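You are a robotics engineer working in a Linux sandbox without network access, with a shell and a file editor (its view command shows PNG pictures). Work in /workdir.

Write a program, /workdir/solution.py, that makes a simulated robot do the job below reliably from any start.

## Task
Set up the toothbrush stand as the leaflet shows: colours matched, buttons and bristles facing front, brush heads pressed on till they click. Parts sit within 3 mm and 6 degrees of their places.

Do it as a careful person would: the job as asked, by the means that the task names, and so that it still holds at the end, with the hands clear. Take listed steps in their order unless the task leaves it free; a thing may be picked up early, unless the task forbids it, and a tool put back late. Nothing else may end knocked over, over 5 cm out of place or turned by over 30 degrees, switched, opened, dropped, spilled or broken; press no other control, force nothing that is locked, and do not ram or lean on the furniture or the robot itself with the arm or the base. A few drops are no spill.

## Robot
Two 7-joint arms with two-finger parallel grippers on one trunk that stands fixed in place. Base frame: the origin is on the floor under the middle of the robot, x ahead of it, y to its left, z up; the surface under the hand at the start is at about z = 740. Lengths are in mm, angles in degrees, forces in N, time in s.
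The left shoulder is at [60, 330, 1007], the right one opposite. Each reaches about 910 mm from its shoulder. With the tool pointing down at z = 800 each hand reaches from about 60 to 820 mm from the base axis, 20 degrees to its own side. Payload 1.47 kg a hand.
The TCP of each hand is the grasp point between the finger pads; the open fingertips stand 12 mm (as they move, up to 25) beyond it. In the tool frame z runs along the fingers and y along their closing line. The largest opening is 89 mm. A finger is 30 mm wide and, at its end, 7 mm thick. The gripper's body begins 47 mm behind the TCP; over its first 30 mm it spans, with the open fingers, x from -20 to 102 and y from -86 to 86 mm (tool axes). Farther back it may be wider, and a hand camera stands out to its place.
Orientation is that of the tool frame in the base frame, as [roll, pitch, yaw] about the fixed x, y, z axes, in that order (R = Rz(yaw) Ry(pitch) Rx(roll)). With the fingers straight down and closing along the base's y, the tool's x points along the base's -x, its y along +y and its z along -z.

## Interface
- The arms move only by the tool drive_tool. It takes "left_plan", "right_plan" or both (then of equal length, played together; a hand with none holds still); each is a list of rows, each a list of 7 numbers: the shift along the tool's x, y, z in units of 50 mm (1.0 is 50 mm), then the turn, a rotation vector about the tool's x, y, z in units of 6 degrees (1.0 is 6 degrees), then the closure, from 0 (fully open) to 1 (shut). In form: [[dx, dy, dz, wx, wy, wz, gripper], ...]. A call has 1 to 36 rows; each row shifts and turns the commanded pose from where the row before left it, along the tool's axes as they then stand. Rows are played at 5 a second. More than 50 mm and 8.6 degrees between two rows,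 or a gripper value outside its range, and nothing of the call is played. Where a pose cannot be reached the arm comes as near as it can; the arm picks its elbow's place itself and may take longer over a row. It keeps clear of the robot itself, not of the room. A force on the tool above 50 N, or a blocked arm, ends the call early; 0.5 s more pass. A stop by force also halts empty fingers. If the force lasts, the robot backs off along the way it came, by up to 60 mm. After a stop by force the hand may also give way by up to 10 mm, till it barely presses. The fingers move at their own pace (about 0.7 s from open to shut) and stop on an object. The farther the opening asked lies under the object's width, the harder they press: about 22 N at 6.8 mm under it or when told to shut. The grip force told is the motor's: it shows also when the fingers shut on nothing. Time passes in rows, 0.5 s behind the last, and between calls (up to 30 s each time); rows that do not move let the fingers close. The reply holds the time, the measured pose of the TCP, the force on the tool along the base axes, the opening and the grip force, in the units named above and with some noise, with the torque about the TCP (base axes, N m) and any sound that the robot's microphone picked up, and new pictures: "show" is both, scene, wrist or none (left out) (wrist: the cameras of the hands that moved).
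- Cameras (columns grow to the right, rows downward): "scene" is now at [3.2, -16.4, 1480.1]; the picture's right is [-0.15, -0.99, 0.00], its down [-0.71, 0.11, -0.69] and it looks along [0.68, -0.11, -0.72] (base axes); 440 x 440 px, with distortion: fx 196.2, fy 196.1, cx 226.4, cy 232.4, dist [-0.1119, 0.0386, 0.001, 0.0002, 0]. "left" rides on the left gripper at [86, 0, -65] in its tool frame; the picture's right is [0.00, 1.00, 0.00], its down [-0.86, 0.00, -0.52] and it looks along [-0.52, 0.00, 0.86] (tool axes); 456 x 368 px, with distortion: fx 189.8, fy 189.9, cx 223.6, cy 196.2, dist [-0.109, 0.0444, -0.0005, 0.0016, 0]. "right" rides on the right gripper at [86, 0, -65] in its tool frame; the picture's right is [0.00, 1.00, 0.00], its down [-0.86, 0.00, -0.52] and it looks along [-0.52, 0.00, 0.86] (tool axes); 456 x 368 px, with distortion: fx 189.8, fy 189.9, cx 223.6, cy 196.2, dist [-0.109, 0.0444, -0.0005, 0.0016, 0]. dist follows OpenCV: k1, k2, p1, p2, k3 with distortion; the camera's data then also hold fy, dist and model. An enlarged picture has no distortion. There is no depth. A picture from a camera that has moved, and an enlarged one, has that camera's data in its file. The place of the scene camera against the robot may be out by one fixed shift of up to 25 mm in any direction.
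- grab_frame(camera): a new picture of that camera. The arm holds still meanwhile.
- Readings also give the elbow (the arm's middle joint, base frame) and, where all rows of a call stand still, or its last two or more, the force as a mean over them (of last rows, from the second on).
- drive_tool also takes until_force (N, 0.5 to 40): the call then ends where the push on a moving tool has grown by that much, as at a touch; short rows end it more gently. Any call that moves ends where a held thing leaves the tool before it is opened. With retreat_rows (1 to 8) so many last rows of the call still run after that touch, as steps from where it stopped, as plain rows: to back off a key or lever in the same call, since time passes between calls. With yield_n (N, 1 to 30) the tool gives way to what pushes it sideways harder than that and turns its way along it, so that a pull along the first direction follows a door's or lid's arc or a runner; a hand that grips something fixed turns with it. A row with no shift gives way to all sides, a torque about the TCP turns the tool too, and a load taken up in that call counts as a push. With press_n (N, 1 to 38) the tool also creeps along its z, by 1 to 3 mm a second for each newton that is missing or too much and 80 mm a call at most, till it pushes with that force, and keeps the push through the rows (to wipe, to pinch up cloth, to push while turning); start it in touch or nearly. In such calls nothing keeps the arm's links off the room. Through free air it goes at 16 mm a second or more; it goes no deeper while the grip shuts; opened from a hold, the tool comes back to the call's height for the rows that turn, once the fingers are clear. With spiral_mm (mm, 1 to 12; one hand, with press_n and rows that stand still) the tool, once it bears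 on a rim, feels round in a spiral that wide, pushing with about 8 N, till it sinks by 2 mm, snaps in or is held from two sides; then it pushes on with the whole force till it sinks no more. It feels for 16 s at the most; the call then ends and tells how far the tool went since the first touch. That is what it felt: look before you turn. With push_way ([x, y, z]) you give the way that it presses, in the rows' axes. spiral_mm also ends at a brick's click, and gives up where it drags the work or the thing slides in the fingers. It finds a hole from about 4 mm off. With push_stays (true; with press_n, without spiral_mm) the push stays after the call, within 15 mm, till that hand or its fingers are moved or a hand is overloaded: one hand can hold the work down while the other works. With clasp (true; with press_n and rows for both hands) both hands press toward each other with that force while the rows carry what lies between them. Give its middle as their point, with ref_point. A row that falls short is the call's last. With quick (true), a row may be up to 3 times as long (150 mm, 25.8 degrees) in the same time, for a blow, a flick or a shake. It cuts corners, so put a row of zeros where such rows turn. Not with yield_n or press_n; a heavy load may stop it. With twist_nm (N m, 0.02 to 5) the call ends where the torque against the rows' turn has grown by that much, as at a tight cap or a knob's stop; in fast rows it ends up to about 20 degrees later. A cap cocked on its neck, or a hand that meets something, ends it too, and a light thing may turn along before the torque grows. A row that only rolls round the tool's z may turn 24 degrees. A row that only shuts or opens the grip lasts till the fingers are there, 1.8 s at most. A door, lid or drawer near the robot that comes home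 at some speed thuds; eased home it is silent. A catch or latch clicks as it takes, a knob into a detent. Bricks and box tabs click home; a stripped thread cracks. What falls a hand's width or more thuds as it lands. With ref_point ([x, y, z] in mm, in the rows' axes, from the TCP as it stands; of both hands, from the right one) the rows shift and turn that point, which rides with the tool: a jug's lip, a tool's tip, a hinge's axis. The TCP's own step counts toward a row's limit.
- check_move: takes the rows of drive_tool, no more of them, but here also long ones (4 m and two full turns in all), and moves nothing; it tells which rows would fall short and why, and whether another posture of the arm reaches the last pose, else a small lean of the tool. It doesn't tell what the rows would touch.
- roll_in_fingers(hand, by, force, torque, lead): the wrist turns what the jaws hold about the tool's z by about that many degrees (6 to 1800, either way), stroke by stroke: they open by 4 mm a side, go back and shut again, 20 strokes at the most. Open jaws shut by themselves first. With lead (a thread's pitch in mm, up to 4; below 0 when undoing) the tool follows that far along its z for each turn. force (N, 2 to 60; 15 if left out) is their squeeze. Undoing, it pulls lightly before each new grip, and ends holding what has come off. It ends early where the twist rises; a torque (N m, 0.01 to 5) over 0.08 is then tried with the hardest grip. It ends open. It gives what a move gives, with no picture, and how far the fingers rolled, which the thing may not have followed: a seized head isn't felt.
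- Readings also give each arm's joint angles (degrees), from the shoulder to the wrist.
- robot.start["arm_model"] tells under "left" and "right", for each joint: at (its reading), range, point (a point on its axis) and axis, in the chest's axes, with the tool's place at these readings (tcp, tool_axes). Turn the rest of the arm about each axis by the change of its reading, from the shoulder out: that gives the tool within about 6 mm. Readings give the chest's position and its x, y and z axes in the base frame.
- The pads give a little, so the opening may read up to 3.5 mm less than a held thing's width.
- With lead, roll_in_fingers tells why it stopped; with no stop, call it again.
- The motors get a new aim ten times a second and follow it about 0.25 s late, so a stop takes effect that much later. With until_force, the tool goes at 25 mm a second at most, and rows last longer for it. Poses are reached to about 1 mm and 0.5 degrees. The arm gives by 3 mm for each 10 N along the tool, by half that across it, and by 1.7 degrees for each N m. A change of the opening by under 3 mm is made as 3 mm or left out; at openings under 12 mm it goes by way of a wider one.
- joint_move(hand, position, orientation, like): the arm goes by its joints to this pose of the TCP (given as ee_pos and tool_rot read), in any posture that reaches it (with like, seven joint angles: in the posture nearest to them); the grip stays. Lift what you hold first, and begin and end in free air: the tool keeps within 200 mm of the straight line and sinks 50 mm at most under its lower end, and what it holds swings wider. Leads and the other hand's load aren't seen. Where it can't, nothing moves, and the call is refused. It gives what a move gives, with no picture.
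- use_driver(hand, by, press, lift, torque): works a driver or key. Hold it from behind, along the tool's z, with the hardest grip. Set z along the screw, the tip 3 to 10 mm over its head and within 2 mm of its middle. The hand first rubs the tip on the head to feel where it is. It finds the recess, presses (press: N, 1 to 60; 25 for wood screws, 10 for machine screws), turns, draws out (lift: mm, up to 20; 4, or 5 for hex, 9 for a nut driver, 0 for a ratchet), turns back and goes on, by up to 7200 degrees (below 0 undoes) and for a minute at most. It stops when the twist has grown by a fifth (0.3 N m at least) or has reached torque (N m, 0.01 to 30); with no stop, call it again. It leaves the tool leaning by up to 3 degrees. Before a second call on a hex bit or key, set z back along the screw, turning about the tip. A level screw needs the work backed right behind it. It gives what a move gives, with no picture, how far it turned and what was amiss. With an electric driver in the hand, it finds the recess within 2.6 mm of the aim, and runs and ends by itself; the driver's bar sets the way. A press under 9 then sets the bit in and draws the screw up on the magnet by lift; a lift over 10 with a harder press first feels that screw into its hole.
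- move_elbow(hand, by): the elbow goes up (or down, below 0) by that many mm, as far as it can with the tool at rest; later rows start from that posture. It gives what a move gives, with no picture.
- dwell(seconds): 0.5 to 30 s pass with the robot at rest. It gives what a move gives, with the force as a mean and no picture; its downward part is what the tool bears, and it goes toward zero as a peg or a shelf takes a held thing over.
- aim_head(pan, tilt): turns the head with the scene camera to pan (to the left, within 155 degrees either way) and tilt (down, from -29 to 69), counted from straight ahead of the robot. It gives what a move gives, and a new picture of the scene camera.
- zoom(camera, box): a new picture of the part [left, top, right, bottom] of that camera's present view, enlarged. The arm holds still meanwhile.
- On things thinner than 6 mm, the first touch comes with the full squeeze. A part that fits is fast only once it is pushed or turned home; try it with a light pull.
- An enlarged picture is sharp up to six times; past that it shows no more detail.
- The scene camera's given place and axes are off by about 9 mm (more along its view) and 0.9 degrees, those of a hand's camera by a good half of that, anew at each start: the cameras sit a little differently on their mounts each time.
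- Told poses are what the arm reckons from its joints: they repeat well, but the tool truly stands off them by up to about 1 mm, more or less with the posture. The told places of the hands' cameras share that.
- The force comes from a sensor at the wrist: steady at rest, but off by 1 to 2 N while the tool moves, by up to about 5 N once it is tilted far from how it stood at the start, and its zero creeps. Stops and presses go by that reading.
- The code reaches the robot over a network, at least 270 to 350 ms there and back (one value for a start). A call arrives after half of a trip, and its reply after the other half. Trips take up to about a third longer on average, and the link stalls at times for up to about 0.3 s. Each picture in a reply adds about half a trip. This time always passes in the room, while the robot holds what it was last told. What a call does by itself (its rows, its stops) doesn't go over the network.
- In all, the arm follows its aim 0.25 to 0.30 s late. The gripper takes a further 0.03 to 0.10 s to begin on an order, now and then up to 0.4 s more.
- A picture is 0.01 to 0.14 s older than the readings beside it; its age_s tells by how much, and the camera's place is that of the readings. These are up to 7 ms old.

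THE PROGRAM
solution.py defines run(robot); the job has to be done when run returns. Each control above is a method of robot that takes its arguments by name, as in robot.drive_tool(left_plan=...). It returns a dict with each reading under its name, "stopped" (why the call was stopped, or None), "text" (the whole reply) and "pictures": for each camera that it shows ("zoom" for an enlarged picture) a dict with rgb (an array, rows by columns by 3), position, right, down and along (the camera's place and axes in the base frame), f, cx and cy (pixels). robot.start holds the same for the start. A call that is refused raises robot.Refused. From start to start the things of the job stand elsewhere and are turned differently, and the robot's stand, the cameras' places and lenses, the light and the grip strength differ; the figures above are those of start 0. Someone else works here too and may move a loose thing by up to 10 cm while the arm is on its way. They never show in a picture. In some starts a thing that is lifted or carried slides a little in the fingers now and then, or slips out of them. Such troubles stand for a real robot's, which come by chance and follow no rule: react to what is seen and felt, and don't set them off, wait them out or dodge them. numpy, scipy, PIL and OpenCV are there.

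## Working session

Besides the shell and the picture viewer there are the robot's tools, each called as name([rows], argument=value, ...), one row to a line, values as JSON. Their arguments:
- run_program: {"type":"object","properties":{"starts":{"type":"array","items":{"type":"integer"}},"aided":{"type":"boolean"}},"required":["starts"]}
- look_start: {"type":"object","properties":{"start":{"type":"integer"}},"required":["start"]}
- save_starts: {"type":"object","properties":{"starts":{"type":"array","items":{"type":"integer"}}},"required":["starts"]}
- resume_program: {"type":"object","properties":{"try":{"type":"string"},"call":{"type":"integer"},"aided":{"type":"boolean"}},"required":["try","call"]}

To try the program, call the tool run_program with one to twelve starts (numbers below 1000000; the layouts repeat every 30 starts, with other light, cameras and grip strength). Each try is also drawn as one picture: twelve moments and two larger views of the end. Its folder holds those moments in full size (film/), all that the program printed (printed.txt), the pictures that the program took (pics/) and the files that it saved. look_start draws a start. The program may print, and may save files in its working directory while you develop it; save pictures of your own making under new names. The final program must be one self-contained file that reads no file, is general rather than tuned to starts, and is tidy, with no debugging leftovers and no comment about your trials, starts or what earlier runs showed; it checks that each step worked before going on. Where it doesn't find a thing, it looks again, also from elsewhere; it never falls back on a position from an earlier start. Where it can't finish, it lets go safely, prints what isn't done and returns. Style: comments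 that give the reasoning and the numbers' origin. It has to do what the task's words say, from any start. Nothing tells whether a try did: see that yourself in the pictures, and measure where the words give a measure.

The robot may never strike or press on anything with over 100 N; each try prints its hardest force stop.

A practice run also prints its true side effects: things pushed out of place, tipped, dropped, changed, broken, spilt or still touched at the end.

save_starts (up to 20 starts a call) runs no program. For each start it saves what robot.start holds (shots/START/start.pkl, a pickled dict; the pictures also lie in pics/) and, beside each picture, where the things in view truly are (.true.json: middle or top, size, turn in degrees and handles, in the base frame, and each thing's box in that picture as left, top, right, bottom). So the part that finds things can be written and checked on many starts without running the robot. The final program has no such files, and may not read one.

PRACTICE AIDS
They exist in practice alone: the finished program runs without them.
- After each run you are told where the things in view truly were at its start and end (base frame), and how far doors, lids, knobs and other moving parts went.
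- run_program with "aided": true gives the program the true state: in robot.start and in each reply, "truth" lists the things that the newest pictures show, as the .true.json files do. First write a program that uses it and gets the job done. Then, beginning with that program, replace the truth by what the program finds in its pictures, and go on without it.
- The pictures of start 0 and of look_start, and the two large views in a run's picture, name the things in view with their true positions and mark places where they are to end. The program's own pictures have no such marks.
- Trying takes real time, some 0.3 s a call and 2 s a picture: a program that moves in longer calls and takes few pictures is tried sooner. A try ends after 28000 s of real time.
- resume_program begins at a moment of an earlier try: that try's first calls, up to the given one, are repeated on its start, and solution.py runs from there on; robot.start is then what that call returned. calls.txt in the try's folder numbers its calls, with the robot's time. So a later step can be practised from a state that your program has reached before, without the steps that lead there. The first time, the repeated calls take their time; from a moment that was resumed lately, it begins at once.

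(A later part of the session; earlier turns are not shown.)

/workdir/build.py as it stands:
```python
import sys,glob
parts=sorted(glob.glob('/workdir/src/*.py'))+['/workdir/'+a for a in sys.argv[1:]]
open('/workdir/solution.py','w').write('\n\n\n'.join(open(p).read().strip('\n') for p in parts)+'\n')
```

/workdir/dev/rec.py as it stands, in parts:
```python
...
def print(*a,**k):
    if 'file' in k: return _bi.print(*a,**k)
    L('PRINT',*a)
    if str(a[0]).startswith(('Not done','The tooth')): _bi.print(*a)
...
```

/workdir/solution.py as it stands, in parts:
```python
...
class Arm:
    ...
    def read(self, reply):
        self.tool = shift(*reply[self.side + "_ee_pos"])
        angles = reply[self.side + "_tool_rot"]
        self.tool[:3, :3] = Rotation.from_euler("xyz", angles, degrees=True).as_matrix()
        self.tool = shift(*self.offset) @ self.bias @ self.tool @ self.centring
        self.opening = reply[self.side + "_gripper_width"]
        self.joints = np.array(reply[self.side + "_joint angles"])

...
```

```bash
cd /workdir; cat src/h_job.py
```

```text
# ---------------------------------------------------------------- the job: grips

GAP = 12.0               # how far short of its first touch a carried part stops
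SAG = 10.0               # how far it is allowed for to slide in the fingers on the way
TABLE_FRONT = -220.0     # the table's edge, in the stand's frame
TRAY_EDGE = 155.0        # the trays begin this far to either side


class Planner(Finder):
    def floor(self, part, pose):
        """The height of the surface that the fingers must not touch beside the part."""
        bottom = self.lowest(part.pieces, pose)
        return bottom if abs(bottom - STAND_TOP) < 4 else min(bottom, TRAY)

    def grasp(self, part, contact, attitude, width, bite):
        """The tool's pose in the part's frame, raised where the fingers would touch down."""
        tool = shift(*carry(part.pose, contact)) @ attitude @ shift(z=bite - finger_reach(width))
        lift = self.floor(part, part.pose) + 0.7 - self.lowest(finger_pieces(width), tool)
        return inverse(part.pose) @ shift(z=max(lift, 0)) @ tool

    @staticmethod
    def span(part, grasp, width):
        """The width of all that lies between the fingers, 2.5 mm or more from their ends."""
        x, y, z = carry(inverse(grasp), part.cloud).T
        between = y[(np.abs(x) < 14) & (z < finger_reach(width) - 2.5)]
        return np.ptp(between) if len(between) else 0.0

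    def bites(self, part, grasp, width):
        """Whether the pads would close on about that width, not on an edge or a wider portion."""
        return 0.8 * width < self.span(part, grasp, width) < width + 4

    def crowding(self, tool, opening, cloud):
        """A cost for the hand's lack of room at a pose and on the way up from it."""
        hand = hand_pieces(round(opening))
        over_table = abs(tool[1, 3] - self.stand[1, 3]) < 60          # no tray lies before the stand
        if self.lowest(hand[2:], tool) < (TABLE + 8 if over_table else RIMS - 3):
            return np.inf
        room = min(self.room(hand, shift(z=up) @ tool, cloud) for up in (0, 15, 30, 50, 75, 100, 130))
        return 4 * ramp(room, 8, 0.5) if room > 2 else np.inf

    def plan(self, part, moves, opening, sliding=False):
        """Of the (cost, grasp, goals) moves, each goal a (cost, pose) pair, the easiest that
        an arm can make with room for its hand at both ends, or all along if the part is to
        slide: (arm, grasp, goal), or None."""
        cloud = self.cloud(part, part.host)
        failed = [tool @ turn(z=flip) for tool in part.failed for flip in (0, 180)]
        options = []
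        for arm in self.arms:
            for index, (cost, grasp, goals) in enumerate(moves):
                pick = part.pose @ grasp
                above = placed_at(pick, (*pick[:2, 3], max(CRUISE, pick[2, 3])))
                cost += arm.strain(pick) / 2 + arm.strain(above)
                cost += ramp(arm.sign * (self.stand[1, 3] - pick[1, 3]), 0, 150)         # reaching across
                cost += 6 * sum(max(apart(pick, tool)) < 20 for tool in failed)
                if cost < np.inf and self.room(HAND, grasp, part.cloud) > 3:
                    for extra, goal in goals:
                        place = goal @ grasp
                        extra += abs(arm.roll(place) - arm.roll(pick)) / 200 + arm.strain(shift(z=35) @ place)
                        heapq.heappush(options, (cost + extra, len(options), False, arm, index, goal))
        at_pick, count, refusals = {}, len(options), 0
        while options and options[0][0] < np.inf and refusals < 12:
            cost, _, roomy, arm, index, goal = heapq.heappop(options)
            grasp = moves[index][1]
            pick, place = part.pose @ grasp, goal @ grasp
            if not roomy:        # the dear check is made only when the option's turn has come
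                if index not in at_pick:
                    at_pick[index] = self.crowding(pick, opening, cloud)
                if at_pick[index] < np.inf:
                    count += 1
                    stops = arm.path(pick, place, 15.0) if sliding else [place]
                    cost += at_pick[index] + max(self.crowding(stop, opening, cloud) for stop in stops)
                    heapq.heappush(options, (cost, count, True, arm, index, goal))
                continue
            self.make_way(arm)
            if abs(arm.joints[2]) > 75 or refusals == 4:
                self.straighten(arm)
            way = [shift(z=up) @ pose for pose, up in ((pick, 100), (pick, 0), (pick, 60), (place, 50), (place, 0))]
            if arm.can_follow(*way):
                return arm, grasp, goal
            refusals += 1
        return None

    def plan_upright(self, part, goals):
        """A move of a standing part by its usual grip."""
        attitude = placed_at(part.pose, (0, 0, 0))
        moves = []
        for (yaw, cost), tilt in itertools.product(part.grips.items(), range(-24, 25, 8)):
            grasp = self.grasp(part, part.contact, attitude @ facing(yaw, tilt), part.width, part.bite)
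            if self.bites(part, grasp, part.width):
                moves.append((cost + abs(tilt) / 10, grasp, goals))
        return self.plan(part, moves, part.width + part.leeway + 2)

    def plan_home(self, part):
        period = 15 if not part.period else part.alike
        return self.plan_upright(part, [(0.0, self.seat(part) @ turn(z=yaw)) for yaw in range(0, 360, period)])

    def spot_goals(self, part, attitude):
        """(cost, pose) pairs for the part on the bare table before the stand, turned any way.
        A hand that stands a part up leans toward its top, so that should point away from the stand."""
        cloud = self.cloud(part)
        spots = carry(self.stand, [(x, y, TABLE - STAND_TOP) for x in (-105, -135) for y in (0, -50, 50)])
        goals = []
        for (k, spot), yaw in itertools.product(enumerate(spots), range(0, 360, 30)):
            goal = shift(*spot) @ part.grounded(turn(z=yaw) @ attitude)
            cost = k / 20 + 20 * ramp(self.room(part.pieces, goal, cloud), 30, 0) ** 2
            cost += 3 * lies(goal) * ramp(goal[:3, 2] @ self.stand[:3, 0], -0.7, 0.3)
            if part.pose is None or max(apart(goal, part.pose, part.middle)) > 25:       # else nothing is gained
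                goals.append((cost, goal))
        return goals

    def plan_shift(self, part, waist, leeway, quarter):
        """A move to the free table, with or without a quarter turn toward upright. The turn is
        about the closing line, with the hand tilted one way before it and the other way after."""
        attitude = placed_at(part.pose, (0, 0, 0))
        angle = quarter * (lean_of(part.pose) if lies(part.pose) else 90)
        band = part.cloud[np.abs(part.cloud[:, 2] - waist) < 12]
        tilts = np.arange(-16, 17, 8) * (1 if quarter else 2)
        # Beside a wall, a part on its end may have to be taken with the edges of the pads.
        asides = (0,) if quarter or lies(part.pose) else (0, -8, 8)
        spins = (0,) if lies(part.pose) else range(0, 360 if quarter else 180, 90 if part.period else 30)
        moves, widest = [], 0.0
        for heading in heading_of(part.pose) + np.array(spins):
            closing = turn(z=heading)[:3, 1]
            goals = self.spot_goals(part, turn(*-angle * closing) @ attitude)
            rest, width = goals[0][1], np.ptp(carry(attitude, band) @ closing)
            widest = max(widest, width)
            for tilt, flip, aside in itertools.product(tilts, (0, 180), asides):
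                tool = facing(heading, tilt + (45 - angle) * quarter) @ turn(z=flip) @ shift(x=aside)
                grasp = self.grasp(part, (0, 0, waist), tool, width, 9.0)
                # After the turn the fingers must not reach below the part either.
                sunk = TABLE + 0.7 - self.lowest(finger_pieces(width), rest @ grasp)
                grasp = inverse(rest) @ shift(z=max(sunk, 0)) @ rest @ grasp
                if self.bites(part, grasp, width):
                    moves.append((abs(tilt - 3) / 20 + abs(aside) / 8, grasp, goals))
        choice = self.plan(part, moves, widest + leeway + 2)
        return choice and (*choice, self.span(part, choice[1], widest), leeway)

    def plan_rescue(self, part):
        """Stands a fallen part up or, where that is out of reach, first lays it elsewhere:
        (arm, grasp, goal, width across the grip, leeway), or None."""
        if lean_of(part.pose) < UPRIGHT:
            choice = self.plan_upright(part, self.spot_goals(part, np.eye(4)))
            if choice:
                return *choice, part.width, part.leeway
        ways = [(waist, 12, True) for waist in part.waists[:1] if lean_of(part.pose) > UPRIGHT]
        ways += [(waist, leeway, False) for leeway in (12, 6) for waist in part.waists]
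        first = len(part.failed)                 # a tray's rim may bar one way and not the next
        return next(filter(None, (self.plan_shift(part, *way) for way in ways[first:] + ways[:first])), None)

    def plan_shove(self, part):
        """The shut fingertips push the part along the ground, toward where it has more room."""
        body, cloud = carry(part.pose, part.cloud), self.cloud(part)
        floor, middle = self.floor(part, part.pose), body.mean(0)
        cloud = cloud[cloud[:, 2] > floor + 2]
        walls, sunk = KDTree(cloud), self.room([STAND_BODY], self.stand, body)

        def freedom(step):
            return np.minimum(walls.query(body + step)[0], 40).mean()

        def can_slide(step):
            """Not into anything, not toward the table's edge and not over a tray's rim."""
            before, after = (carry(inverse(self.stand), points) for points in (body, body + step))
            reach = np.abs(before[:, 1])
            return (self.room(part.pieces, shift(*step) @ part.pose, cloud) > -2.5
                    and self.room([STAND_BODY], self.stand, body + step) > min(sunk, 0) - 1
                    and after[:, 0].min() > TABLE_FRONT + 30
                    and (reach.mean() > TRAY_EDGE or np.abs(after[:, 1]).max() < max(reach.max() + 2, TRAY_EDGE)))

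        leans = [(0, 0)] + [side * np.array(lean) for lean in ((0, 15), (0, 30), (20, 0), (35, 0)) for side in (-1, 1)]
        fingers, moves = finger_pieces(0), []
        for heading in [*yaw_of(self.stand) + np.arange(0, 360, 45), *heading_of(part.pose) + np.array([0, 180])]:
            ahead, left = turn(z=heading)[:3, :2].T
            steps = list(itertools.takewhile(can_slide, np.outer(np.arange(5, 71, 5), ahead)))
            goals = [(loss / 4, shift(*step) @ part.pose) for step in steps[:3:-3]
                     for loss in [freedom(0) - freedom(step)] if loss < 0]
            along, across = (body - middle) @ ahead, (body - middle) @ left
            # As high as will not tip it over, so as to pass over a tray's rim.
            height = np.clip(body[along < along.min() + 3, 2].mean() - 2, floor + 1.5, floor + 12)
            for aside in (0, -8, 8, across[along.argmin()]) if goals else ():
                behind = middle + aside * left + (along[np.abs(across - aside) < 15].min() - 22) * ahead
                for yaw, lean in itertools.product(range(0, 360, 45), leans):
                    tool = shift(*behind) @ facing(heading + yaw) @ turn(*lean) @ shift(z=-finger_reach(0))
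                    tool = shift(z=height - self.lowest(fingers, tool)) @ tool
                    # Clear of the part at first, the fingers must run well into it further on.
                    if self.room(fingers, tool, body) > 1 and self.room(fingers, shift(*25 * ahead) @ tool, body) < -2:
                        moves.append((abs(aside) / 8 + norm(lean) / 20, inverse(part.pose) @ tool, goals))
        return self.plan(part, moves, 0, sliding=True)


# ---------------------------------------------------------------- the job: steps

class Job(Planner):
    def approach(self, arm, part, grasp, opening, wary):
        """Looks at the part from just above the grip. True if it lies as planned for."""
        planned = part.pose
        tool = planned @ grasp
        top = carry(planned, part.points)[:, 2].max()
        above = shift(z=top + 18 - self.lowest(finger_pieces(opening), tool)) @ tool
        arm.closure = 1 - opening / FULL_OPENING
        part.failed.append(tool)                 # until it has worked
        if wary:
            self.travel(arm, placed_at(above, (*above[:2, 3], max(above[2, 3], self.route(arm, above)[-2][2, 3]))))
            if not self.all_in_place(arm, planned[:3, 3]):
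                part.failed.pop()
                self.survey_near(planned[:3, 3])
                if not part.sure or apart(planned, part.pose, part.middle)[0] > 10:
                    raise Setback("it has been moved")
                return False
        self.travel(arm, above)
        views = [arm.look(carry(planned, part.points), 14)]
        if not self.confirm(part, views, reach=5.0):
            part.upset = True
            raise Setback("it is no longer where it was")
        part.failed.pop()
        self.face(part, views)
        self.ground(part, views[0])
        distance, angle = apart(planned, part.pose, grasp[:3, 3])
        return distance < 6 and angle < 12

    def descend(self, arm, part, grasp):
        """Lowers the fingers to the part, gently enough to stop at whatever is in their way."""
        tool = part.pose @ grasp
        part.failed.append(tool)
        if not arm.can_follow(tool, shift(z=60) @ tool):             # from the posture it now has
            raise Setback("out of reach")
        self.follow(arm, [placed_at(tool, (*tool[:2, 3], arm.aim[2, 3] - 5))])
        if arm.move(tool, step=4, until_force=4) and arm.tool[2, 3] - tool[2, 3] > max(2.5, part.bite / 2):
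            part.upset = not part.latched
            raise Setback("the fingers met something")

    def pick(self, arm, part, grasp, width):
        self.descend(arm, part, grasp)
        arm.grip(0)
        # The pads give by up to 3.5 mm. Too wide, they have a rim between them as well.
        if not -3.5 - width / 20 < arm.opening - width < 2.2 + width / 30:
            part.upset = not part.latched
            raise Setback("the fingers closed on something else")
        part.failed.clear()
        held = inverse(arm.tool) @ part.pose
        arm.load, arm.held = part, shift(y=-carry(held, part.contact)[1]) @ held   # the fingers centre it
        arm.taken, arm.gripped, arm.sag = arm.held, arm.opening, SAG
        part.pose, part.sure = None, False

    def in_hand(self, arm, view, jolted=False):
        """Measures the held part again. One view hardly tells a slide from a swing; a
        hanging part slides, never upward, and swings only if it has met something. Returns
        False if it is nowhere near where it should be."""
        part, taken = arm.load, view.tool @ arm.taken
        about = placed_at(turn(z=yaw_of(view.tool)), carry(view.tool, (0, 0, finger_reach(arm.opening) - 8)))
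        swing = 3.0 if jolted or isinstance(part, Pan) else 0.3
< truncated 57 characters >, swing, 2 if isinstance(part, Handle) else 0.2)
        best, seen = 0.0, False
        for slide, angle in ((0, 0), (5, 0), (10, 0), (16, 0), (2, 8), (2, -8), (10, 8), (10, -8)):
            start = about @ shift(z=-slide) @ turn(y=angle) @ inverse(about) @ taken
            wider = np.maximum(spreads, (0, 0, 0, 0, abs(angle) / 2, 0))
            pose, found = fit(part.pieces, start, [view], wider, 3, self.others(), about)
            seen |= found > 0.25
            rise = (carry(pose, part.contact) - carry(taken, part.contact))[2]
            # A large change needs better evidence than a small one.
            gain = 0.3 if angle and swing < 1 else 0.15
            if rise < 3 and found > (max(best + gain, 0.55) if slide else 0.35):
                best, arm.held = found, inverse(view.tool) @ pose
            if best > 0.75:
                break
        return seen

    def aim_at_seat(self, arm, part, goal, jolted):
        """Measures the held part and its place in one picture, so that the errors of arm and
        camera drop out. Returns the tool's pose that puts the part in its place."""
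        pose = arm.tool @ arm.held
        lower = part.points[part.points[:, 2] < part.contact[2] + 10]
        mouth = shift(*-part.travel * self.way(part)) @ goal
        points = np.vstack([carry(pose, lower), carry(pose, [part.contact]), mouth[:3, 3]]
                           + ([goal[:3, 3] - 12 * UP] if part.host else []))
        view = arm.look(points, 12 if part.host else 22)
        if not self.in_hand(arm, view, jolted):
            raise Setback(SLID)
        others = self.others(part.host) + [(part.pieces, view.tool @ arm.held)]
        if part.host:
            host = part.host
            about = placed_at(host.pose, goal[:3, 3])
            pose, found = fit(host.pieces, host.pose, [view], (1.5, 1.5, 0.2, 0.2, 0.2, 0.5), 2.5, others, about)
            if found > 0.3:
                host.pose = pose
            seat = self.seat(part)
        else:
            about = shift(*mouth[:3, 3])
            stand, found = fit(self.top, self.stand, [view], (0.7, 0.7, 0.1, 0.01, 0.01, 0.1), 1.5, others, about)
            seat = self.seat(part, stand if found > 0.3 else self.stand)
        spin = yaw_of(view.tool @ arm.held) - yaw_of(seat)
        spin -= wrap(spin, part.alike) if part.period else 0
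        return seat @ turn(z=spin) @ inverse(arm.held)

    def insert(self, arm, part, goal):
        for attempt, offset in enumerate(part.tries):
            if attempt in (0, 1, 5):
                seated = self.aim_at_seat(arm, part, goal, jolted=attempt > 0)
            tool = shift(*carry(turn(z=yaw_of(seated)), offset)) @ seated
            # Corrections under 0.7 mm are ignored by an arm at rest, so they are made on the way.
            for gap in (8, 5, 2):
                self.follow(arm, [shift(*-(part.travel + gap) * self.way(part)) @ tool], step=5, trust=0.5)
            if self.push_home(arm, part, tool):
                return
        self.stand_sure = False
        raise Setback("it does not go in")

    def push_home(self, arm, part, seated):
        """Feeds the held part in until the tool is at `seated` and returns True, or backs out."""
        way = self.way(part)

        def remaining():
            return (seated[:3, 3] - arm.tool[:3, 3]) @ way

        def feed():
            before, beyond = np.inf, shift(*self.stand[:3, :3] @ part.excess) @ seated
            while 1.2 < remaining() < before - 1.5:          # a brush with the wall may stop it too
                before = remaining()
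                self.check_hold(arm.move(beyond, step=1.0, until_force=part.push))

        outside = remaining() > part.travel
        feed()
        for _ in range(2):
            # Held askew, the pan binds in its slot. Let go, it settles on the slot's floor.
            if isinstance(part, Pan) and 1.5 < remaining() < part.travel - 35:
                arm.grip(arm.opening + 8)
                arm.grip(0)
                seated = shift(*remaining() * way) @ arm.aim
                feed()
        if isinstance(part, Head):
            # The shaft binds 12.5 mm short of home. A head that sinks freely has missed it.
            if (7 if outside else -np.inf) < remaining() < 15:
                self.click(arm, part, seated)
                return True
        elif remaining() < part.slack:
            return True
        self.follow(arm, [shift(*-(part.travel + GAP - remaining()) * way) @ arm.aim], step=8)
        return False

    def click(self, arm, head, seated):
        """Presses harder each time until the catch is heard; a needlessly hard press makes the
        stand chatter. Arm and fingers give 0.65 mm for each newton."""
        arm.heard = ""
        for force in (14, 19, 25):
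            goal = shift(z=-5 - 0.8 * force) @ seated
            step = norm(goal[:3, 3] - arm.aim[:3, 3]) / 35                # in a single call
            self.check_hold(arm.move(goal, step=step, until_force=force))
            head.latched = head.latched or "snap" in arm.heard or "click" in arm.heard
            if head.latched:
                break
        self.twist(arm, head)

    def twist(self, arm, part):
        """Turns the held part in its seat to face front. A handle turns with its head."""
        pose = arm.tool @ arm.held
        spin = turn(z=-self.heading_error(part, pose))
        if isinstance(part, Head):
            part.host.pose = part.host.pose @ spin
        self.follow(arm, [pose @ spin @ inverse(pose) @ arm.aim])

    @staticmethod
    def check_hold(stopped):
        """A move that feels for a touch may be stopped by it, but not by losing the part."""
        if stopped and (DROPPED in stopped or SLID in stopped):
            raise Setback(stopped)

    def release(self, arm, leeway):
        """Lets go, rises and looks whether the part has stayed as it was held."""
        part = arm.load
        part.pose, part.sure = arm.tool @ arm.held, True
        arm.load = None
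        arm.grip(arm.opening + leeway)
        top = carry(part.pose, part.points)[:, 2].max()
        rise = top + 18 - self.lowest(finger_pieces(arm.opening), arm.tool)
        self.follow(arm, [shift(z=rise) @ arm.aim], step=15)
        view = self.look_at_stand(arm) if isinstance(part, Pan) else arm.look(carry(part.pose, part.points), 14)
        if not self.confirm(part, [view]):
            part.upset = True
            raise Setback("it did not stay")

    def set_down(self, arm, goal):
        """Carries the held part to a resting pose on the table and lowers it till it bears,
        which may be sooner or later than expected if it has slid or swung."""
        part = arm.load
        self.travel(arm, shift(z=GAP + arm.sag) @ goal @ inverse(arm.held))
        self.in_hand(arm, arm.look(carry(arm.tool @ arm.held, part.points), 12))
        tool = goal @ inverse(arm.held)
        bottom = shift(z=TABLE - 3 - self.lowest(finger_pieces(arm.opening), tool)) @ tool
        self.check_hold(arm.move(shift(z=8) @ tool, step=4, until_force=4)
                        or arm.move(bottom, step=1.0, until_force=2.5))
        arm.held = inverse(arm.tool) @ placed_at(goal, (*(arm.tool @ arm.held)[:2, 3], goal[2, 3]))
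        self.release(arm, 16)

    def shove(self, part, arm, grasp, goal):
        arm.closure = 1.0
        self.travel(arm, shift(z=30) @ part.pose @ grasp)
        self.descend(arm, part, grasp)
        self.stand_sure = not arm.move(goal @ grasp, step=3, until_force=4)
        part.pose, part.upset = placed_at(part.pose, (arm.tool @ inverse(grasp))[:3, 3]), True
        self.recover()

    def rescue(self, part):
        """Brings a fallen or hemmed-in part a step nearer to standing free on the table. It is
        shoved to another spot where no grip is found, and after every two grips that failed."""
        for _ in range(4):
            choice = self.plan_rescue(part)
            if choice is None or len(part.failed) % 3 == 2:
                push = self.plan_shove(part)
                if push:
                    return self.shove(part, *push)
            if choice is None:
                part.upset = True
                raise Setback("it lies where the fingers have no room")
            arm, grasp, goal, width, leeway = choice
            if self.approach(arm, part, grasp, width + leeway, wary=False):
                break
        self.pick(arm, part, grasp, width)
        self.set_down(arm, goal)

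    def fetch(self, part):
        """Grips the part so that it can go home. Returns the arm and the pose it is to take."""
        for attempt in range(4):
            choice = self.plan_home(part)
            if choice is None:
                part.hemmed = not self.has_entered(part, part.pose)
                raise Setback("no grip suits both its place and its seat")
            arm, grasp, goal = choice
            if self.approach(arm, part, grasp, part.width + part.leeway, wary=attempt == 0):
                break
        self.pick(arm, part, grasp, part.width)
        return arm, goal

    def bring_home(self, part):
        seated = self.is_seated(part)
        arm, goal = self.fetch(part)
        way, left = self.way(part), self.short_of_seat(part, arm.tool @ arm.held)
        if seated:
            self.twist(arm, part)
            part.askew += 0.5                    # lest an error of measuring keep it going
        elif left < part.travel - 2:
            if not self.push_home(arm, part, shift(*left * way) @ arm.tool):
                self.insert(arm, part, goal)
        else:
            self.travel(arm, shift(*-(part.travel + GAP) * way) @ goal @ inverse(arm.held))
            self.insert(arm, part, goal)
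        self.release(arm, part.leeway)

    def put_aside(self, arm):
        part, grasp = arm.load, inverse(arm.held)
        pose, cloud = arm.tool @ arm.held, self.cloud()
        attitude = turn(z=yaw_of(pose)) if lean_of(pose) < UPRIGHT else placed_at(pose, (0, 0, 0))
        goals = [(cost + arm.strain(goal @ grasp) + apart(goal, pose)[1] / 100, goal)
                 for cost, goal in self.spot_goals(part, attitude)]
        goals = [(cost + min(self.crowding(goal @ grasp, arm.opening + 16, cloud), 10), goal)
                 for cost, goal in heapq.nsmallest(18, goals, key=lambda option: option[0])]
        self.set_down(arm, min(goals, key=lambda option: option[0])[1])

    def recover(self):
        """Empties and raises the hands after a setback."""
        for arm in self.arms:
            part = arm.load
            if part and arm.opening > 1 and not part.latched:
                # At worst it now hangs by its upper end.
                top = carry(arm.tool @ arm.held, part.points)[:, 2].max()
                arm.gripped, arm.sag = arm.opening, top - self.lowest(finger_pieces(arm.opening), arm.tool)
                self.attempt(part.name, self.put_aside, arm)
            if arm.load:
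                part.pose, part.upset, arm.load = arm.tool @ arm.held, True, None
                arm.grip(arm.opening + 16)
            elif arm.closure == 1 and arm.opening > 1:
                arm.grip(arm.opening + 16)
            high = placed_at(arm.aim, (*arm.aim[:2, 3], CRUISE))
            for _ in range(8):                   # at a joint's limit a call gains only part of the way
                if arm.tool[2, 3] < CRUISE - 10:
                    arm.move(high, step=15)

    def attempt(self, name, action, *arguments):
        """Runs an action and tells whether it went through. Fits to pictures that show too
        little end in a ValueError."""
        try:
            action(*arguments)
        except (Setback, self.robot.Refused, ValueError) as setback:
            print(f"{name}: {setback}")
            return False
        return True

    def advance(self, part):
        """Takes the next step that brings the part toward its place."""
        if not self.stand_sure:
            self.look_at_stand(self.busy_arm())
        elif not part.sure:
            self.find(part)
        elif part.upset or not (part.faced or lean_of(part.pose) > UPRIGHT):
            self.close_look(part)
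        elif lean_of(part.pose) > UPRIGHT or part.hemmed:
            part.hemmed = False
            self.rescue(part)
        elif not self.at_home(part):
            if part.hood and part.hood.done:
                part.hood.done = False
                self.put_aside(self.fetch(part.hood)[0])
            self.bring_home(part)
            if isinstance(part, Handle):         # its button may have been on the far side
                self.check(part)
        else:
            part.done = True

    def install(self, part):
        """Works on a part until it is in its place, and tells whether it is."""
        setbacks = 0
        try:
            for _ in range(40):
                if part.done or (setbacks > 7 and part.sure):        # the hands must know where it is
                    break
                if not self.attempt(part.name, self.advance, part):
                    setbacks += 1
                    self.recover()
        except Lost as lost:
            print(f"{part.name}: {lost}")
        return part.done

    def review(self, part):
        """Checks a finished part and strikes it off if it is out of place. A part that bears
        another is hidden and cannot have left its seat. But a handle may have turned; with its
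        head on, it is turned back by the head."""
        covered = any(other.base is part and self.is_seated(other) for other in self.parts)
        if not part.done or (covered and not isinstance(part, Handle)):
            return
        before = part.pose
        if not self.attempt(part.name, self.check, part) or (covered and not self.is_seated(part)):
            part.pose, part.sure = before, True
        elif part.head and part.head.done:
            part.head.pose = part.head.pose @ turn(z=yaw_of(part.pose) - yaw_of(before))
            part.head.done = self.at_home(part.head)
        else:
            part.done = self.at_home(part)

    def work(self):
        stuck = set()
        for part in self.parts:
            if not part.done and isinstance(part, (Head, Hood)):
                self.review(part.host.host or part.host)
            for needed in part.bases() + [part]:
                if needed in stuck or not self.install(needed):
                    stuck.add(needed)
                    break

    def prepare(self):
        for arm in self.arms:
            self.follow(arm, [placed_at(arm.tool, (*arm.tool[:2, 3], 1080)), placed_at(arm.tool, arm.park[:3, 3])])
            arm.straighten()
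        self.stand = self.find_stand(self.arms[0])
        self.leaflet = self.stand @ shift(145, 0, TABLE - STAND_TOP)         # close behind, until it is seen
        for arm in self.arms[::-1]:
            self.calibrate(arm, first=arm is self.arms[1])
            self.survey(-10, 290 * arm.sign)
            self.find_leaflet(arm)
```

```bash
cd /workdir; cat dev/t42.py; cat src/e_parts.py; cat src/i_run.py
```

```text
from t20 import *
# scatter fallen parts round the trays and behind them; chain rescue -> home in planning only
who,N,seed=int(sys.argv[1]),int(sys.argv[2]),int(sys.argv[3]); rng=np.random.default_rng(seed); bad=0
for case in range(N):
    n=rng.integers(25); job=setup(n); job.leaflet=job.stand@shift(rng.uniform(188,215),rng.uniform(-40,80),-41)@turn(z=rng.uniform(-11,11))
    for q in job.parts[:who]: q.pose=job.seat(q); q.done=True
    p=job.parts[who]; home=carry(inverse(job.stand),p.pose[:3,3]); p.faced=False
    for _ in range(200):
        if rng.random()<.6: c=home[:2]+rng.normal(size=2)*max(p.height*.6,30)
        else: s=rng.random(); c=home[:2]*s+np.array([-80,p.home[1,3]])*(1-s)+rng.normal(size=2)*40
        rests=p.fallen()+p.standing()[:2]; p.pose=job.stand@shift(*c,(744 if abs(c[1])>160 and -180<c[0]<125 else 740)-781)@rests[rng.integers(len(rests))]; p.sure=True
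        body=carry(p.pose,p.cloud)
        if c[0]>-190 and job.room(p.pieces,p.pose,job.cloud(p))>0 and job.room([STAND_BODY],job.stand,body)>-.1 and job.room([LEAFLET],job.leaflet,body)>0: break
    out=[]; t=time.time()
    for step in range(7):
        if lean_of(p.pose)<UPRIGHT and job.plan_home(p): out.append('home'); break
        r=job.plan_rescue(p)
        if r: out.append('R%d'%lean_of(r[2])); p.pose=r[2]; continue
        s=job.plan_shove(p)
        if not s: out.append('NONE'); break
        p.pose=s[2]; out.append('shove')
    if out[-1]!='home': bad+=1
    if out[-1]!='home' or len(out)>3: print(p.name,n,job.stand[:2,3].round(),np.round(c),' > '.join(out),'%.0fs'%(time.time()-t),flush=True)
print(p.name,'bad',bad,'of',N)

# ---------------------------------------------------------------- parts

UPRIGHT = 20.0           # a part that leans less than this is gripped as if it stood


def lies(pose):
    """Whether a part is neither upright nor upside down."""
    return UPRIGHT < lean_of(pose) < 135


def heading_of(pose):
    """Where the axis of a lying part points, or else where its back faces."""
    axis = pose[:3, 2 if lies(pose) else 0]
    return np.degrees(np.arctan2(axis[1], axis[0]))


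class Part:
    """A part's shape, how it is gripped, where it belongs and where it was last seen."""

    keys = ()            # (colour, point) pairs that show in any picture of the part
    seen = 0.6           # the share of its outline that must fit for it to count as seen
    seen_fallen = 0.6    # the same where it may lie anyhow, so that more things resemble it
    period = 360         # the turn after which it looks the same; 0 for a round part
    alike = 360          # the turn after which it is in its place again
    askew = 4.5          # the largest error of heading that is let pass
    lookalikes = ()      # turns after which its outline is nearly the same
    rests = ()           # when it lies: (roll about its axis, rise of that axis) pairs
    contact = (0, 0, 0)  # where the fingers take it
    waists = ()          # how far up its axis they can take it otherwise, the best first
    bite = 10.0          # how far the fingertips reach past that point
    width = 0.0          # what the opening reads when it is held
    leeway = 14.0        # how much wider the fingers open to go round it
    grips = {}           # the tool's headings relative to it, each with a cost
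    way = -UP            # the direction in which it goes home, in the stand's frame
    travel = HOLE_DEPTH  # how far it goes from the first possible touch
    push = 4.0           # the force at which that move ends
    excess = -2.5 * UP   # how far past its place it is sent, so that it surely bears
    slack = 7.0          # stopped within this of its place, it is past the rim
    proud = 7.0          # seen to stand off by less than this, it is surely home
    play = 0.4           # how far it can shift sideways in its place
    # The offsets to aim at, one after the other, as long as it is stopped at the rim. Here x
    # is the way the camera looks, along which it measures least well.
    tries = [(0, 0, 0)] + [(side * x, side * y, 0)
                           for x, y in ((0.8, 0), (0, 0.8), (1.2, 1), (1.2, -1), (1.8, 0), (0, 1.6))
                           for side in (1, -1)]
    socketed = False     # on its tray, a socket may hide its foot
    shown = 0            # the heading from which a camera sees it best in its place
    side = 1             # the side of the stand on which to look for it first

    def __init__(self, name, shape, home, base=None, host=None):
        self.name, self.shape = name, shape
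        self.home = home         # in the stand's frame
        self.base = base         # the part that must be in place before it
        self.host = host         # the part that it goes over
        self.head = None         # the brush head on it
        self.hood = None         # the hood on it
        self.pose = None
        self.sure = False        # it was at that pose when last looked at
        self.found = 0.0         # the share of its outline that fitted then
        self.faced = False       # its heading is settled
        self.latched = False     # its catch has been heard
        self.done = False
        self.upset = False       # it may have fallen over
        self.hemmed = False      # it cannot be taken home from where it stands
        self.failed = []         # the tool's poses in the grips that have failed since it was last held
        self.points = np.vstack([piece.points for piece in shape])
        self.cloud = np.vstack([piece.skin(4.0) for piece in shape])
        self.height = self.points[:, 2].max()
        self.middle = (self.points.min(0) + self.points.max(0)) / 2

    @property
    def pieces(self):
        """The pieces whose outline is sought."""
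        return self.shape

    def bases(self):
        """The parts that must be in place before it, from the lowest up."""
        return self.base.bases() + [self.base] if self.base else []

    def headings(self, step):
        return np.arange(0, self.period or 1, step)

    def standing(self, step=20):
        """Upright poses over the origin, on a surface at height zero."""
        return [turn(z=yaw) for yaw in self.headings(step)]

    def fallen(self):
        """The other poses in which it can come to rest. Longer parts need finer turns."""
        step = 360 / np.ceil(np.pi * max(self.height, 50) / 8)
        poses = [turn(z=yaw) @ turn(y=90 - rise) @ turn(z=roll)
                 for roll, rise in self.rests for yaw in np.arange(0, 360, step)]
        return [self.grounded(pose) for pose in poses]

    def propped(self):
        """Poses in which a socket, a rim or another part holds one end up."""
        step = np.degrees(30 / max(self.height, 50))                 # its ends move by 15 mm
        poses = [turn(z=yaw) @ turn(y=lean) for lean in np.arange(step, 115, step) if abs(lean - 90) > 3
                 for yaw in np.linspace(0, 360, int(360 / step * np.sin(np.radians(lean))), endpoint=False)]
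        return [self.grounded(pose) for pose in poses]

    def grounded(self, pose):
        """The pose moved so that the middle is over the origin and the lowest point at zero."""
        x, y, _ = carry(pose, self.middle)
        return shift(-x, -y, -carry(pose, self.points)[:, 2].min()) @ pose

    def face(self, views, others):
        """Settles the heading, where fitting alone could stop at a wrong one. Returns False
        if the views do not tell."""
        poses = [fit(self.pieces, self.pose @ turn(z=yaw), views, (2, 2, 1, 0.1, 0.1, 15), 2, others)[0]
                 for yaw in self.lookalikes]
        self.pose = max(poses, key=lambda pose: match(self.pieces, pose, np.zeros((1, 3)), views, 0.5, others)[0],
                        default=self.pose)
        return True

    def end_up(self, views, others):
        """Settles which end is the top, where the outline leaves that open."""

    def flip(self):
        self.pose = self.pose @ shift(z=self.height) @ turn(x=180)

    def patch(self, view, points, normal, others):
        """The pixels of those surface points that face the camera and are not hidden."""
        points, normal = carry(self.pose, points), self.pose[:3, :3] @ normal
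        sight = view.camera[:3, 3] - points
        pixels = view.pixels(points)
        return pixels[(sight @ normal > 0.3 * norm(sight)) & view.shows(pixels) & ~view.hidden(points, others)]


ANY_GRIP = {yaw: 0.0 for yaw in range(0, 360, 15)}


class Pan(Part):
    keys = (("teal", (-12, 0, 12)), ("teal", (30, 60, 5)), ("teal", (30, -60, 5)))
    contact, bite, width = (-19.5, 0, 8), 5.5, 18.1      # the tab; the fingers clear the wall
    grips = {0: 0.0, 180: 1.0}
    way = excess = np.array([1.0, 0.0, 0.0])
    travel, slack, proud = 64.0, 2.0, 2.2
    # The slot is 1.2 mm higher and 2.6 mm wider than the pan.
    tries = [(0, y, z) for y in (0, 0.8, -0.8) for z in (0.4, -0.3, 1.1, -1.0)]
    side = -1

    def standing(self, step=4):
        return super().standing(step)


class Tube(Part):
    keys = (("near red", (0, 0, 15)), ("pale", (0, 0, 110)))
    period, rests, socketed, side = 180, ((0, -7),), True, -1
    contact, waists, width, leeway = (0, 0, 96), (45, 10, 70, 96), 13.4, 22.0
    grips = {90: 0.0, 270: 0.0}                          # flat faces, which fixes its heading

    def face(self, views, others):
        """The label is on the front only; its print makes that face uneven in tone."""
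        ys, zs = (grid.ravel() for grid in np.meshgrid(np.arange(-9, 9.1), np.arange(50, 95.1)))
        votes = []
        for side in (-1, 1):
            points = np.c_[side * np.interp(zs, (55, 90), (11, 6)), ys, zs]
            for view in views:
                pixels = self.patch(view, points, np.array([side, 0, 0.12]), others)
                if len(pixels) > 0.7 * len(points):
                    tone = view.tone[..., 1]
                    print_share = np.mean(sample(cv2.GaussianBlur(tone, (0, 0), 4) - tone, pixels) > 0.06)
                    votes.append(-side * np.clip(print_share - 0.06, -0.06, 0.1))
        if sum(votes) < -0.03 or (sum(votes) < 0 and not self.faced):
            self.pose = self.pose @ turn(z=180)
        return abs(sum(votes)) > 0.03


class Timer(Part):
    keys = (("purple", (0, 0, 76)),)
    period, rests, socketed, side = 0, ((0, 0),), True, -1
    contact, waists, bite, width = (0, 0, 76), (70, 14, 82, 4), 9.0, 23.8
    grips = ANY_GRIP

    def end_up(self, views, others):
        """The reddish sand is in the lower bulb. It shows only from the side; a timer that
        has landed on an end has fallen straight."""
        redness = 0.0
        for view in views if lean_of(self.pose) > UPRIGHT else ():
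            for z, sign in ((26, 1), (60, -1)):
                tone = sample(view.tone, view.pixels(carry(self.pose, oval(z, 2, 2)))).mean(0)
                redness += sign * (tone[0] - tone[1])
        if redness < 0:
            self.flip()


class Beaker(Part):
    keys = (("orange", (0, 0, 20)), ("orange", (0, 0, 60)))
    period, rests, side = 0, ((0, -3),), -1
    contact, waists, width, leeway = (0, 0, 55), (45, 20), 52.0, 18.0
    grips = ANY_GRIP
    travel, slack, proud, play = 9.0, 4.5, 5.0, 1.0

    def fallen(self):
        return super().fallen() + [self.grounded(turn(x=180))]


class Handle(Part):
    rests, socketed, askew = ((0, 0),), True, 3.5
    contact, width = (0, 0, 101), 26.0                   # the palm then clears the shaft
    waists = (60, 35, 10, 101)                           # the pads stay clear of the button
    # Within 35 degrees of front or back the pads miss the button. From the front, the
    # camera can check the heading in the hand.
    grips = {side + yaw: side / 120 + abs(yaw) / 60 for side in (0, 180) for yaw in range(-30, 31, 10)}

    def __init__(self, colour):
        home = shift(0, HANDLE_HOLES[colour], -HOLE_DEPTH)
        super().__init__(colour + " handle", handle_shape(colour), home)
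        self.keys = ((colour, (0, 0, 115)), (colour, (0, 0, 25)))

    @property
    def pieces(self):
        """Until it is known which way the panel faces, the handle counts as round."""
        return self.shape if self.faced else self.shape[:-1]

    def standing(self, step=360):
        return super().standing(step)

    def face(self, views, others):
        """Turns the pose to where the white panel is, or else to the side not yet seen."""
        angles = np.arange(0, 360, 5)
        total, count = np.zeros(len(angles)), np.zeros(len(angles))
        for k, angle in enumerate(angles):
            normal = turn(z=angle)[:3, :3] @ [-1, 0, 0]
            for view in views:
                pixels = self.patch(view, 13.5 * normal + np.outer(np.arange(50, 78, 3), UP), normal, others)
                if len(pixels):
                    total[k] += (1 - sample(view.likeness(self.pieces[0].colour), pixels)).sum()
                    count[k] += len(pixels)
        white = gaussian_filter1d((total + 0.3) / (count + 1), 3, mode="wrap")
        angle = wrap(angles[white.argmax()])
        self.faced &= white[0] > 0.15            # else the supposed front is in view and has no panel
        if not self.faced or (white.max() > 0.55 and abs(angle) > 10):
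            self.pose = self.pose @ turn(z=angle)
        return white.max() > 0.55


class Ring(Part):
    period, seen, seen_fallen = 0, 0.66, 0.72
    contact, waists, bite, width, leeway = (0, 0, 2.5), (2.5,), 2.5, 17.3, 16.0
    grips = {yaw: 1.5 * (yaw % 90 > 0) for yaw in ANY_GRIP}          # square to the tray it stays level
    # The collar stops it 5 mm short. Past that, the fingertips may meet the handle 3 mm short.
    travel, push, slack, proud = 24.0, 3.0, 3.8, 3.5

    def __init__(self, colour, handle):
        super().__init__(colour + " name ring", ring_shape(colour), handle.home @ shift(z=130), handle, handle)
        self.keys = ((colour, (6.8, 0, 5)), (colour, (-6.8, 0, 5)))

    def fallen(self):
        return [self.grounded(turn(z=yaw) @ turn(y=lean)) for yaw in range(0, 360, 30) for lean in (35, 90)]


class Head(Part):
    keys = (("bright", (0, 0, 69)), ("pale", (0, 0, 15)))
    lookalikes, seen_fallen = range(0, 360, 45), 0.75
    rests = ((0, -3), (90, -1), (180, 3), (270, -1))
    waists = (20, 5, 60)
    contact, bite, width = (-2, 0, 60), 12.0, 10.8       # across the plate, which fixes its heading
    grips, shown = {180: 0.0, 0: 2.0}, 180               # from the back it shows against the table
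    travel, push, slack, proud = 19.0, 3.0, 2.5, 3.5

    def __init__(self, colour, ring):
        super().__init__(colour + " handle's brush head", head_shape(), ring.home @ shift(z=5), ring, ring.host)
        self.host.head = self

    def standing(self, step=60):
        return super().standing(step)


class Hood(Part):
    period, alike, lookalikes = 180, 180, (0, 90)
    rests, seen_fallen = ((0, 0), (90, 0)), 0.72
    contact, bite, width = (0, 0, 19), 5.5, 17.6         # the fingertips stay above the tray's pegs
    waists = (14, 3, 22)
    grips = {180: 0.0, 0: 0.5, 90: 1.0, 270: 1.0}
    travel, push, proud, play, askew = 21.5, 3.0, 4.0, 0.8, 5.5
    # Let go, it tips forward until its wall meets the bristles, so that gap is closed on the way.
    excess = np.array([1.3, 0.0, -2.5])

    def __init__(self, colour, head):
        super().__init__(colour + " hood", hood_shape(colour), head.home @ shift(-3.8, 0, 50.4), head, head)
        self.keys = ((colour, (0, 0, 12)),)
        head.hood = self

    def end_up(self, views, others):
        """The open end is darker in its middle than on its 1.8 mm rim, by about 0.6 in tone.
        Shadows and gleams on the closed end make up to 0.25."""
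        votes = []
        for z, sign in ((0, 1), (self.height, -1)):
            for view in views:
                middle, rim = (self.patch(view, oval(z - 0.1 * sign, *size), -sign * UP, others)
                               for size in ((3, 3), (8.4, 7.2)))
                if min(len(middle), len(rim)) > 20:
                    darkness = np.median(sample(view.tone, rim)[:, 1]) - np.median(sample(view.tone, middle)[:, 1])
                    votes.append(sign * np.clip(darkness - 0.35, -0.3, 0.3))
        if sum(votes) < 0:
            self.flip()


def all_parts():
    """In the leaflet's order. Of each three, the one farthest from the left arm comes first."""
    parts = [Pan("drip pan", pan_shape(), shift(-30, 0, 746.3 - STAND_TOP)),
             Tube("paste tube", tube_shape(), shift(*TUBE_HOLE, -HOLE_DEPTH)),
             Timer("sand timer", timer_shape(), shift(*TIMER_HOLE, -HOLE_DEPTH)),
             Beaker("beaker", beaker_shape(), shift(*BOSS))]
    colours = ("green", "pink", "blue")
    parts += [Handle(colour) for colour in colours]
    for kind in (Ring, Head, Hood):
        parts += [kind(colour, base) for colour, base in zip(colours, parts[-3:])]
    return parts

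def run(robot):
    job = Job(robot)
    if any(job.attempt("getting ready", job.prepare) for _ in range(3)):
        for _ in range(3):
            job.work()
            for part in job.parts:
                job.review(part)
            if all(part.done for part in job.parts):
                break
        job.recover()
        for arm in job.arms:
            job.attempt("parking", job.straighten, arm)
    undone = [part.name for part in job.parts if not part.done]
    print("Not done: " + ", ".join(undone) if undone else "The toothbrush stand is set up.")
```

```bash
cd /workdir; python3 build.py; awk 'length>120{print FILENAME": "FNR}' solution.py; python3 - <<'E'
import ast,re,collections
src=open('solution.py').read(); t=ast.parse(src)
names=collections.Counter(re.findall(r'[A-Za-z_]\w*',src))
defs=set()
for n in ast.walk(t):
    if isinstance(n,(ast.FunctionDef,ast.ClassDef)): defs.add(n.name)
    elif isinstance(n,ast.Name) and isinstance(n.ctx,ast.Store): defs.add(n.id)
    elif isinstance(n,ast.Attribute) and isinstance(n.ctx,ast.Store): defs.add(n.attr)
    elif isinstance(n,ast.alias): defs.add((n.asname or n.name).split('.')[0])
print([d for d in defs if names[d]<2])
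E
python3 build.py dev/rec.py; cat dev/rec.py | head -120
```

```text
[]
import pickle as _pickle, time as _time, traceback as _tb, copy as _copy, re as _re
np.set_printoptions(suppress=True,linewidth=200,precision=2)
_VIEWS=[]; _STATES=[]; _LOG=open('log.txt','w'); _G=dict(n=0,depth=0,truth=[],t=0,job=None)
def L(*a): print('  '*_G['depth']+' '.join(str(x) for x in a),file=_LOG,flush=True)
import builtins as _bi
def print(*a,**k):
    if 'file' in k: return _bi.print(*a,**k)
    L('PRINT',*a)
    if str(a[0]).startswith(('Not done','The tooth')): _bi.print(*a)
def six(p): return None if p is None else np.r_[p[:3,3],rotation_of(p)]
def _state():
    j=_G['job']
    return dict(stand=j.stand,leaflet=j.leaflet,parts=[(p.pose,p.sure,p.faced,p.done,p.upset,p.found,p.latched) for p in j.parts],arms=[(a.mount,a.bias,j.parts.index(a.load) if a.load else None,a.held,a.tool,a.aim,a.opening,a.centring,a.offset.copy(),a.white.copy()) for a in j.arms])
_oldinit=View.__init__
def _init(self,picture,arm):
    _oldinit(self,picture,arm); self.n=len(_VIEWS)
    _VIEWS.append(dict(pic={**picture,'rgb':cv2.imencode('.png',picture['rgb'])[1]},side=arm.side,tool=arm.tool.copy(),opening=arm.opening,mount=arm.mount.copy(),bias=arm.bias,white=arm.white.copy(),state=_state(),truth=_G['truth'],call=_G['n']))
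    L('view',self.n,'call',_G['n'])
View.__init__=_init
def _save(**kw):
    j=_G['job']; _pickle.dump(dict(views=_VIEWS,mounts={a.side:a.mount for a in j.arms},stand=j.stand,final=_state(),states=_STATES,**kw),open('rec.pkl','wb'))
class _Proxy:
    def __init__(s,r): s.r=r; s.start=r.start; s.Refused=r.Refused
    def __getattr__(s,name):
        def call(**kw):
            _G['n']+=1
            if _G['n']>_G.get('calls',1400): raise RuntimeError('too many calls')
            out=getattr(s.r,name)(**kw)
            _G['t']=out.get('t',_G['t'])
            if out.get('truth'):
                t=out['truth']; _G['truth']=t['things'] if isinstance(t,dict) else t
            if name=='check_move':
                if 'fall short' in out['text']: L('#',_G['n'],'check:',out['text'][:200].replace('\n',' | '))
            elif name!='zoom':
                side=kw.get('hand') or ('left' if 'left_plan' in kw else 'right')
                opts={k:v for k,v in kw.items() if k in('until_force','press_n','spiral_mm')}
                extra=[l for l in out['text'].split('\n') if not _re.match(r'(t:|left_|right_|left joints|right joints|chest|head pan|stopped|truth|$)',l)]
                L('#',_G['n'],'t',_G['t'],name[:5],side[0],len(kw.get(side+'_plan',[])),opts or '',np.array(out[side+'_ee_pos']),'F',np.array(out[side+'_force']),'w',out[side+'_gripper_width'],_re.sub(r'\(\w+ hand\): the force on the tool changed.*|; the commanded.*','',out['stopped'] or ''),' | '.join(extra)[:300])
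            return out
        return call
_NAMES={'pan':'drip pan','tube':'paste tube','timer':'sand timer','beaker':'beaker','handle':'toothbrush handle','ring':'name ring','head':'brush head','hood':'bristle hood'}
def _true(part,pose):
    if pose is None or not _G['truth']: return ''
    key=_NAMES[type(part).__name__.lower()]; c=carry(pose,part.middle)
    ts=[t for t in _G['truth'] if key in t['name'] and 'centre' in t]
    if not ts: return 'true: -'
    t=min(ts,key=lambda t:norm(np.array(t['centre'])-c))
    return 'mine-true %s dyaw %.1f tilt %s'%(c-t['centre'],wrap(yaw_of(pose)-t['yaw']-90),t['tilt'])
def _fmt(x):
    if isinstance(x,np.ndarray) and x.shape==(4,4): return str(six(x))
    if isinstance(x,Part): return x.name
    if isinstance(x,Arm): return x.side
    if isinstance(x,View): return 'v%d'%x.n
    if isinstance(x,(list,tuple)): return '('+','.join(_fmt(y) for y in x[:5])+')'
    if isinstance(x,float): return '%.2f'%x
    return str(x)[:60]
def _trace(name,args=True,after=None):
    old=getattr(Job,name)
    def new(self,*a,**k):
        L('>',name,*([_fmt(x) for x in a] if args else [_fmt(x) for x in a if isinstance(x,(Part,Arm))])); _G['depth']+=1; t0=_time.process_time()
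        try: out=old(self,*a,**k)
        except Exception as e:
            _G['depth']-=1; L('<',name,'RAISED',repr(e)); raise
        _G['depth']-=1; dt=_time.process_time()-t0
        extra=after(self,*a) if after else ''
        if out is not None or extra or dt>3: L('<',name,_fmt(out),extra,'cpu %.1f'%dt if dt>1 else '')
        return out
    setattr(Job,name,new)
def _pp(self,part,*a,**k):
    return '' if part.pose is None else 'pose %s yaw %.1f f%.2f %s'%(six(part.pose),yaw_of(part.pose),part.found*part.sure,_true(part,part.pose))
def _rel(self,part,*a):
    return '' if part.pose is None else 'off seat %s | off home %s'%(six(inverse(self.seat(part))@part.pose),six(inverse(self.stand@part.home)@part.pose))
for _n,_a,_f in (('install',1,None),('find',1,None),('survey',1,None),('seek',0,_pp),('confirm',0,_pp),('approach',0,None),('pick',0,lambda s,arm,*a:'held %s'%six(arm.held)),
        ('in_hand',0,lambda s,arm,v,*a:'held %s %s'%(six(arm.held),_true(arm.load,v.tool@arm.held))),('aim_at_seat',0,None),('insert',0,None),('click',0,None),('release',0,None),('at_home',0,_rel),('plan',0,None),
        ('calibrate',1,lambda s,arm:'mount %s bias %s stand %s centring %.2f'%(six(arm.mount),six(arm.bias),six(s.stand),arm.centring[1,3])),('find_leaflet',0,lambda s,arm:'%s found %.2f'%(six(inverse(s.stand)@s.leaflet),_G['found'])),('rescue',0,None),('shove',0,None),('plan_shift',1,None),('put_aside',0,None),('check',0,None),('review',0,None),('twist',0,None),('push_home',0,None),('recover',0,None),('inspect',0,None),('close_look',0,None),('all_in_place',0,None),('ground',0,_pp),('set_down',0,None),('straighten',0,None),('look_at_stand',0,lambda s,arm:str(six(s.stand)))):
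    if hasattr(Job,_n): _trace(_n,_a,_f)
_oldfit=fit
def fit(*a,**k):
    pose,found=_oldfit(*a,**k); _G['found']=found
    if _G.get('fits'): L('fit',six(inverse(a[1])@pose),'%.2f'%found)
    return pose,found
def _loud(name):
    old=getattr(Job,name)
    def new(self,*a,**k):
        was=_G.get('fits'); _G['fits']=1
        try: return old(self,*a,**k)
        finally: _G['fits']=was
    setattr(Job,name,new)
_loud('aim_at_seat'); _loud('confirm')
_oldjob=Job.__init__
def _jinit(self,robot): _G['job']=self; _oldjob(self,_Proxy(robot))
Job.__init__=_jinit
_oldinstall=Job.install
def _install(self,part):
    if part.done: return True
    _STATES.append((part.name,_G['n'],_state(),[(a.closure,{k:v for k,v in a.lens.items() if k!='rgb'}) for a in self.arms])); return _oldinstall(self,part)
Job.install=_install
_oldsurvey=Job.survey
def _survey(self,*a):
    _G['surveys']=_G.get('surveys',0)+1
    if _G['surveys']>_G.get('max',36): raise RuntimeError('too many surveys')
    return _oldsurvey(self,*a)
Job.survey=_survey
def _verdict(robot):
    t=robot.grab_frame(camera='scene').get('truth')
    if not t: return
    T=[x for x in (t['things'] if isinstance(t,dict) else t) if 'centre' in x]; j=_G['job']
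    W={'Pan':(-10,0,753),'Tube':(64,86,826),'Timer':(64,26,806),'Beaker':(64,-54,819),'Handle':(0,0,840),'Ring':(0,0,895.5),'Head':(-2,0,934),'Hood':(-4,0,960.5)}
    rows=[]
    for p in j.parts:
        k=type(p).__name__; w=np.array(W[k],float); w[1]+=HANDLE_HOLES.get(p.name.split()[0],0); w=carry(j.stand,w-(0,0,781))
        ts=[x for x in T if _NAMES[k.lower()] in x['name']]
        if not ts: rows.append((p,None,None)); continue
        x=min(ts,key=lambda x:norm(x['centre']-w)); rows.append((p,x['centre']-w,x))
    off=np.median([r[1] for r in rows if r[1] is not None and norm(r[1])<8] or [np.zeros(3)],0)*(1,1,0); bad=[]
    for p,e,x in rows:
        if e is None: bad.append(p.name+' unseen'); continue
        yaw=wrap(x['yaw']+90-yaw_of(j.stand),p.alike) if p.period else 0
        if norm(e-off)>2.4 or abs(yaw)>4.5 or x['tilt']>4.5: bad.append('%s %s yaw %.0f tilt %s'%(p.name,np.round(e-off),yaw,x['tilt']))
    L('VERDICT','; '.join(bad) or 'OK')
```

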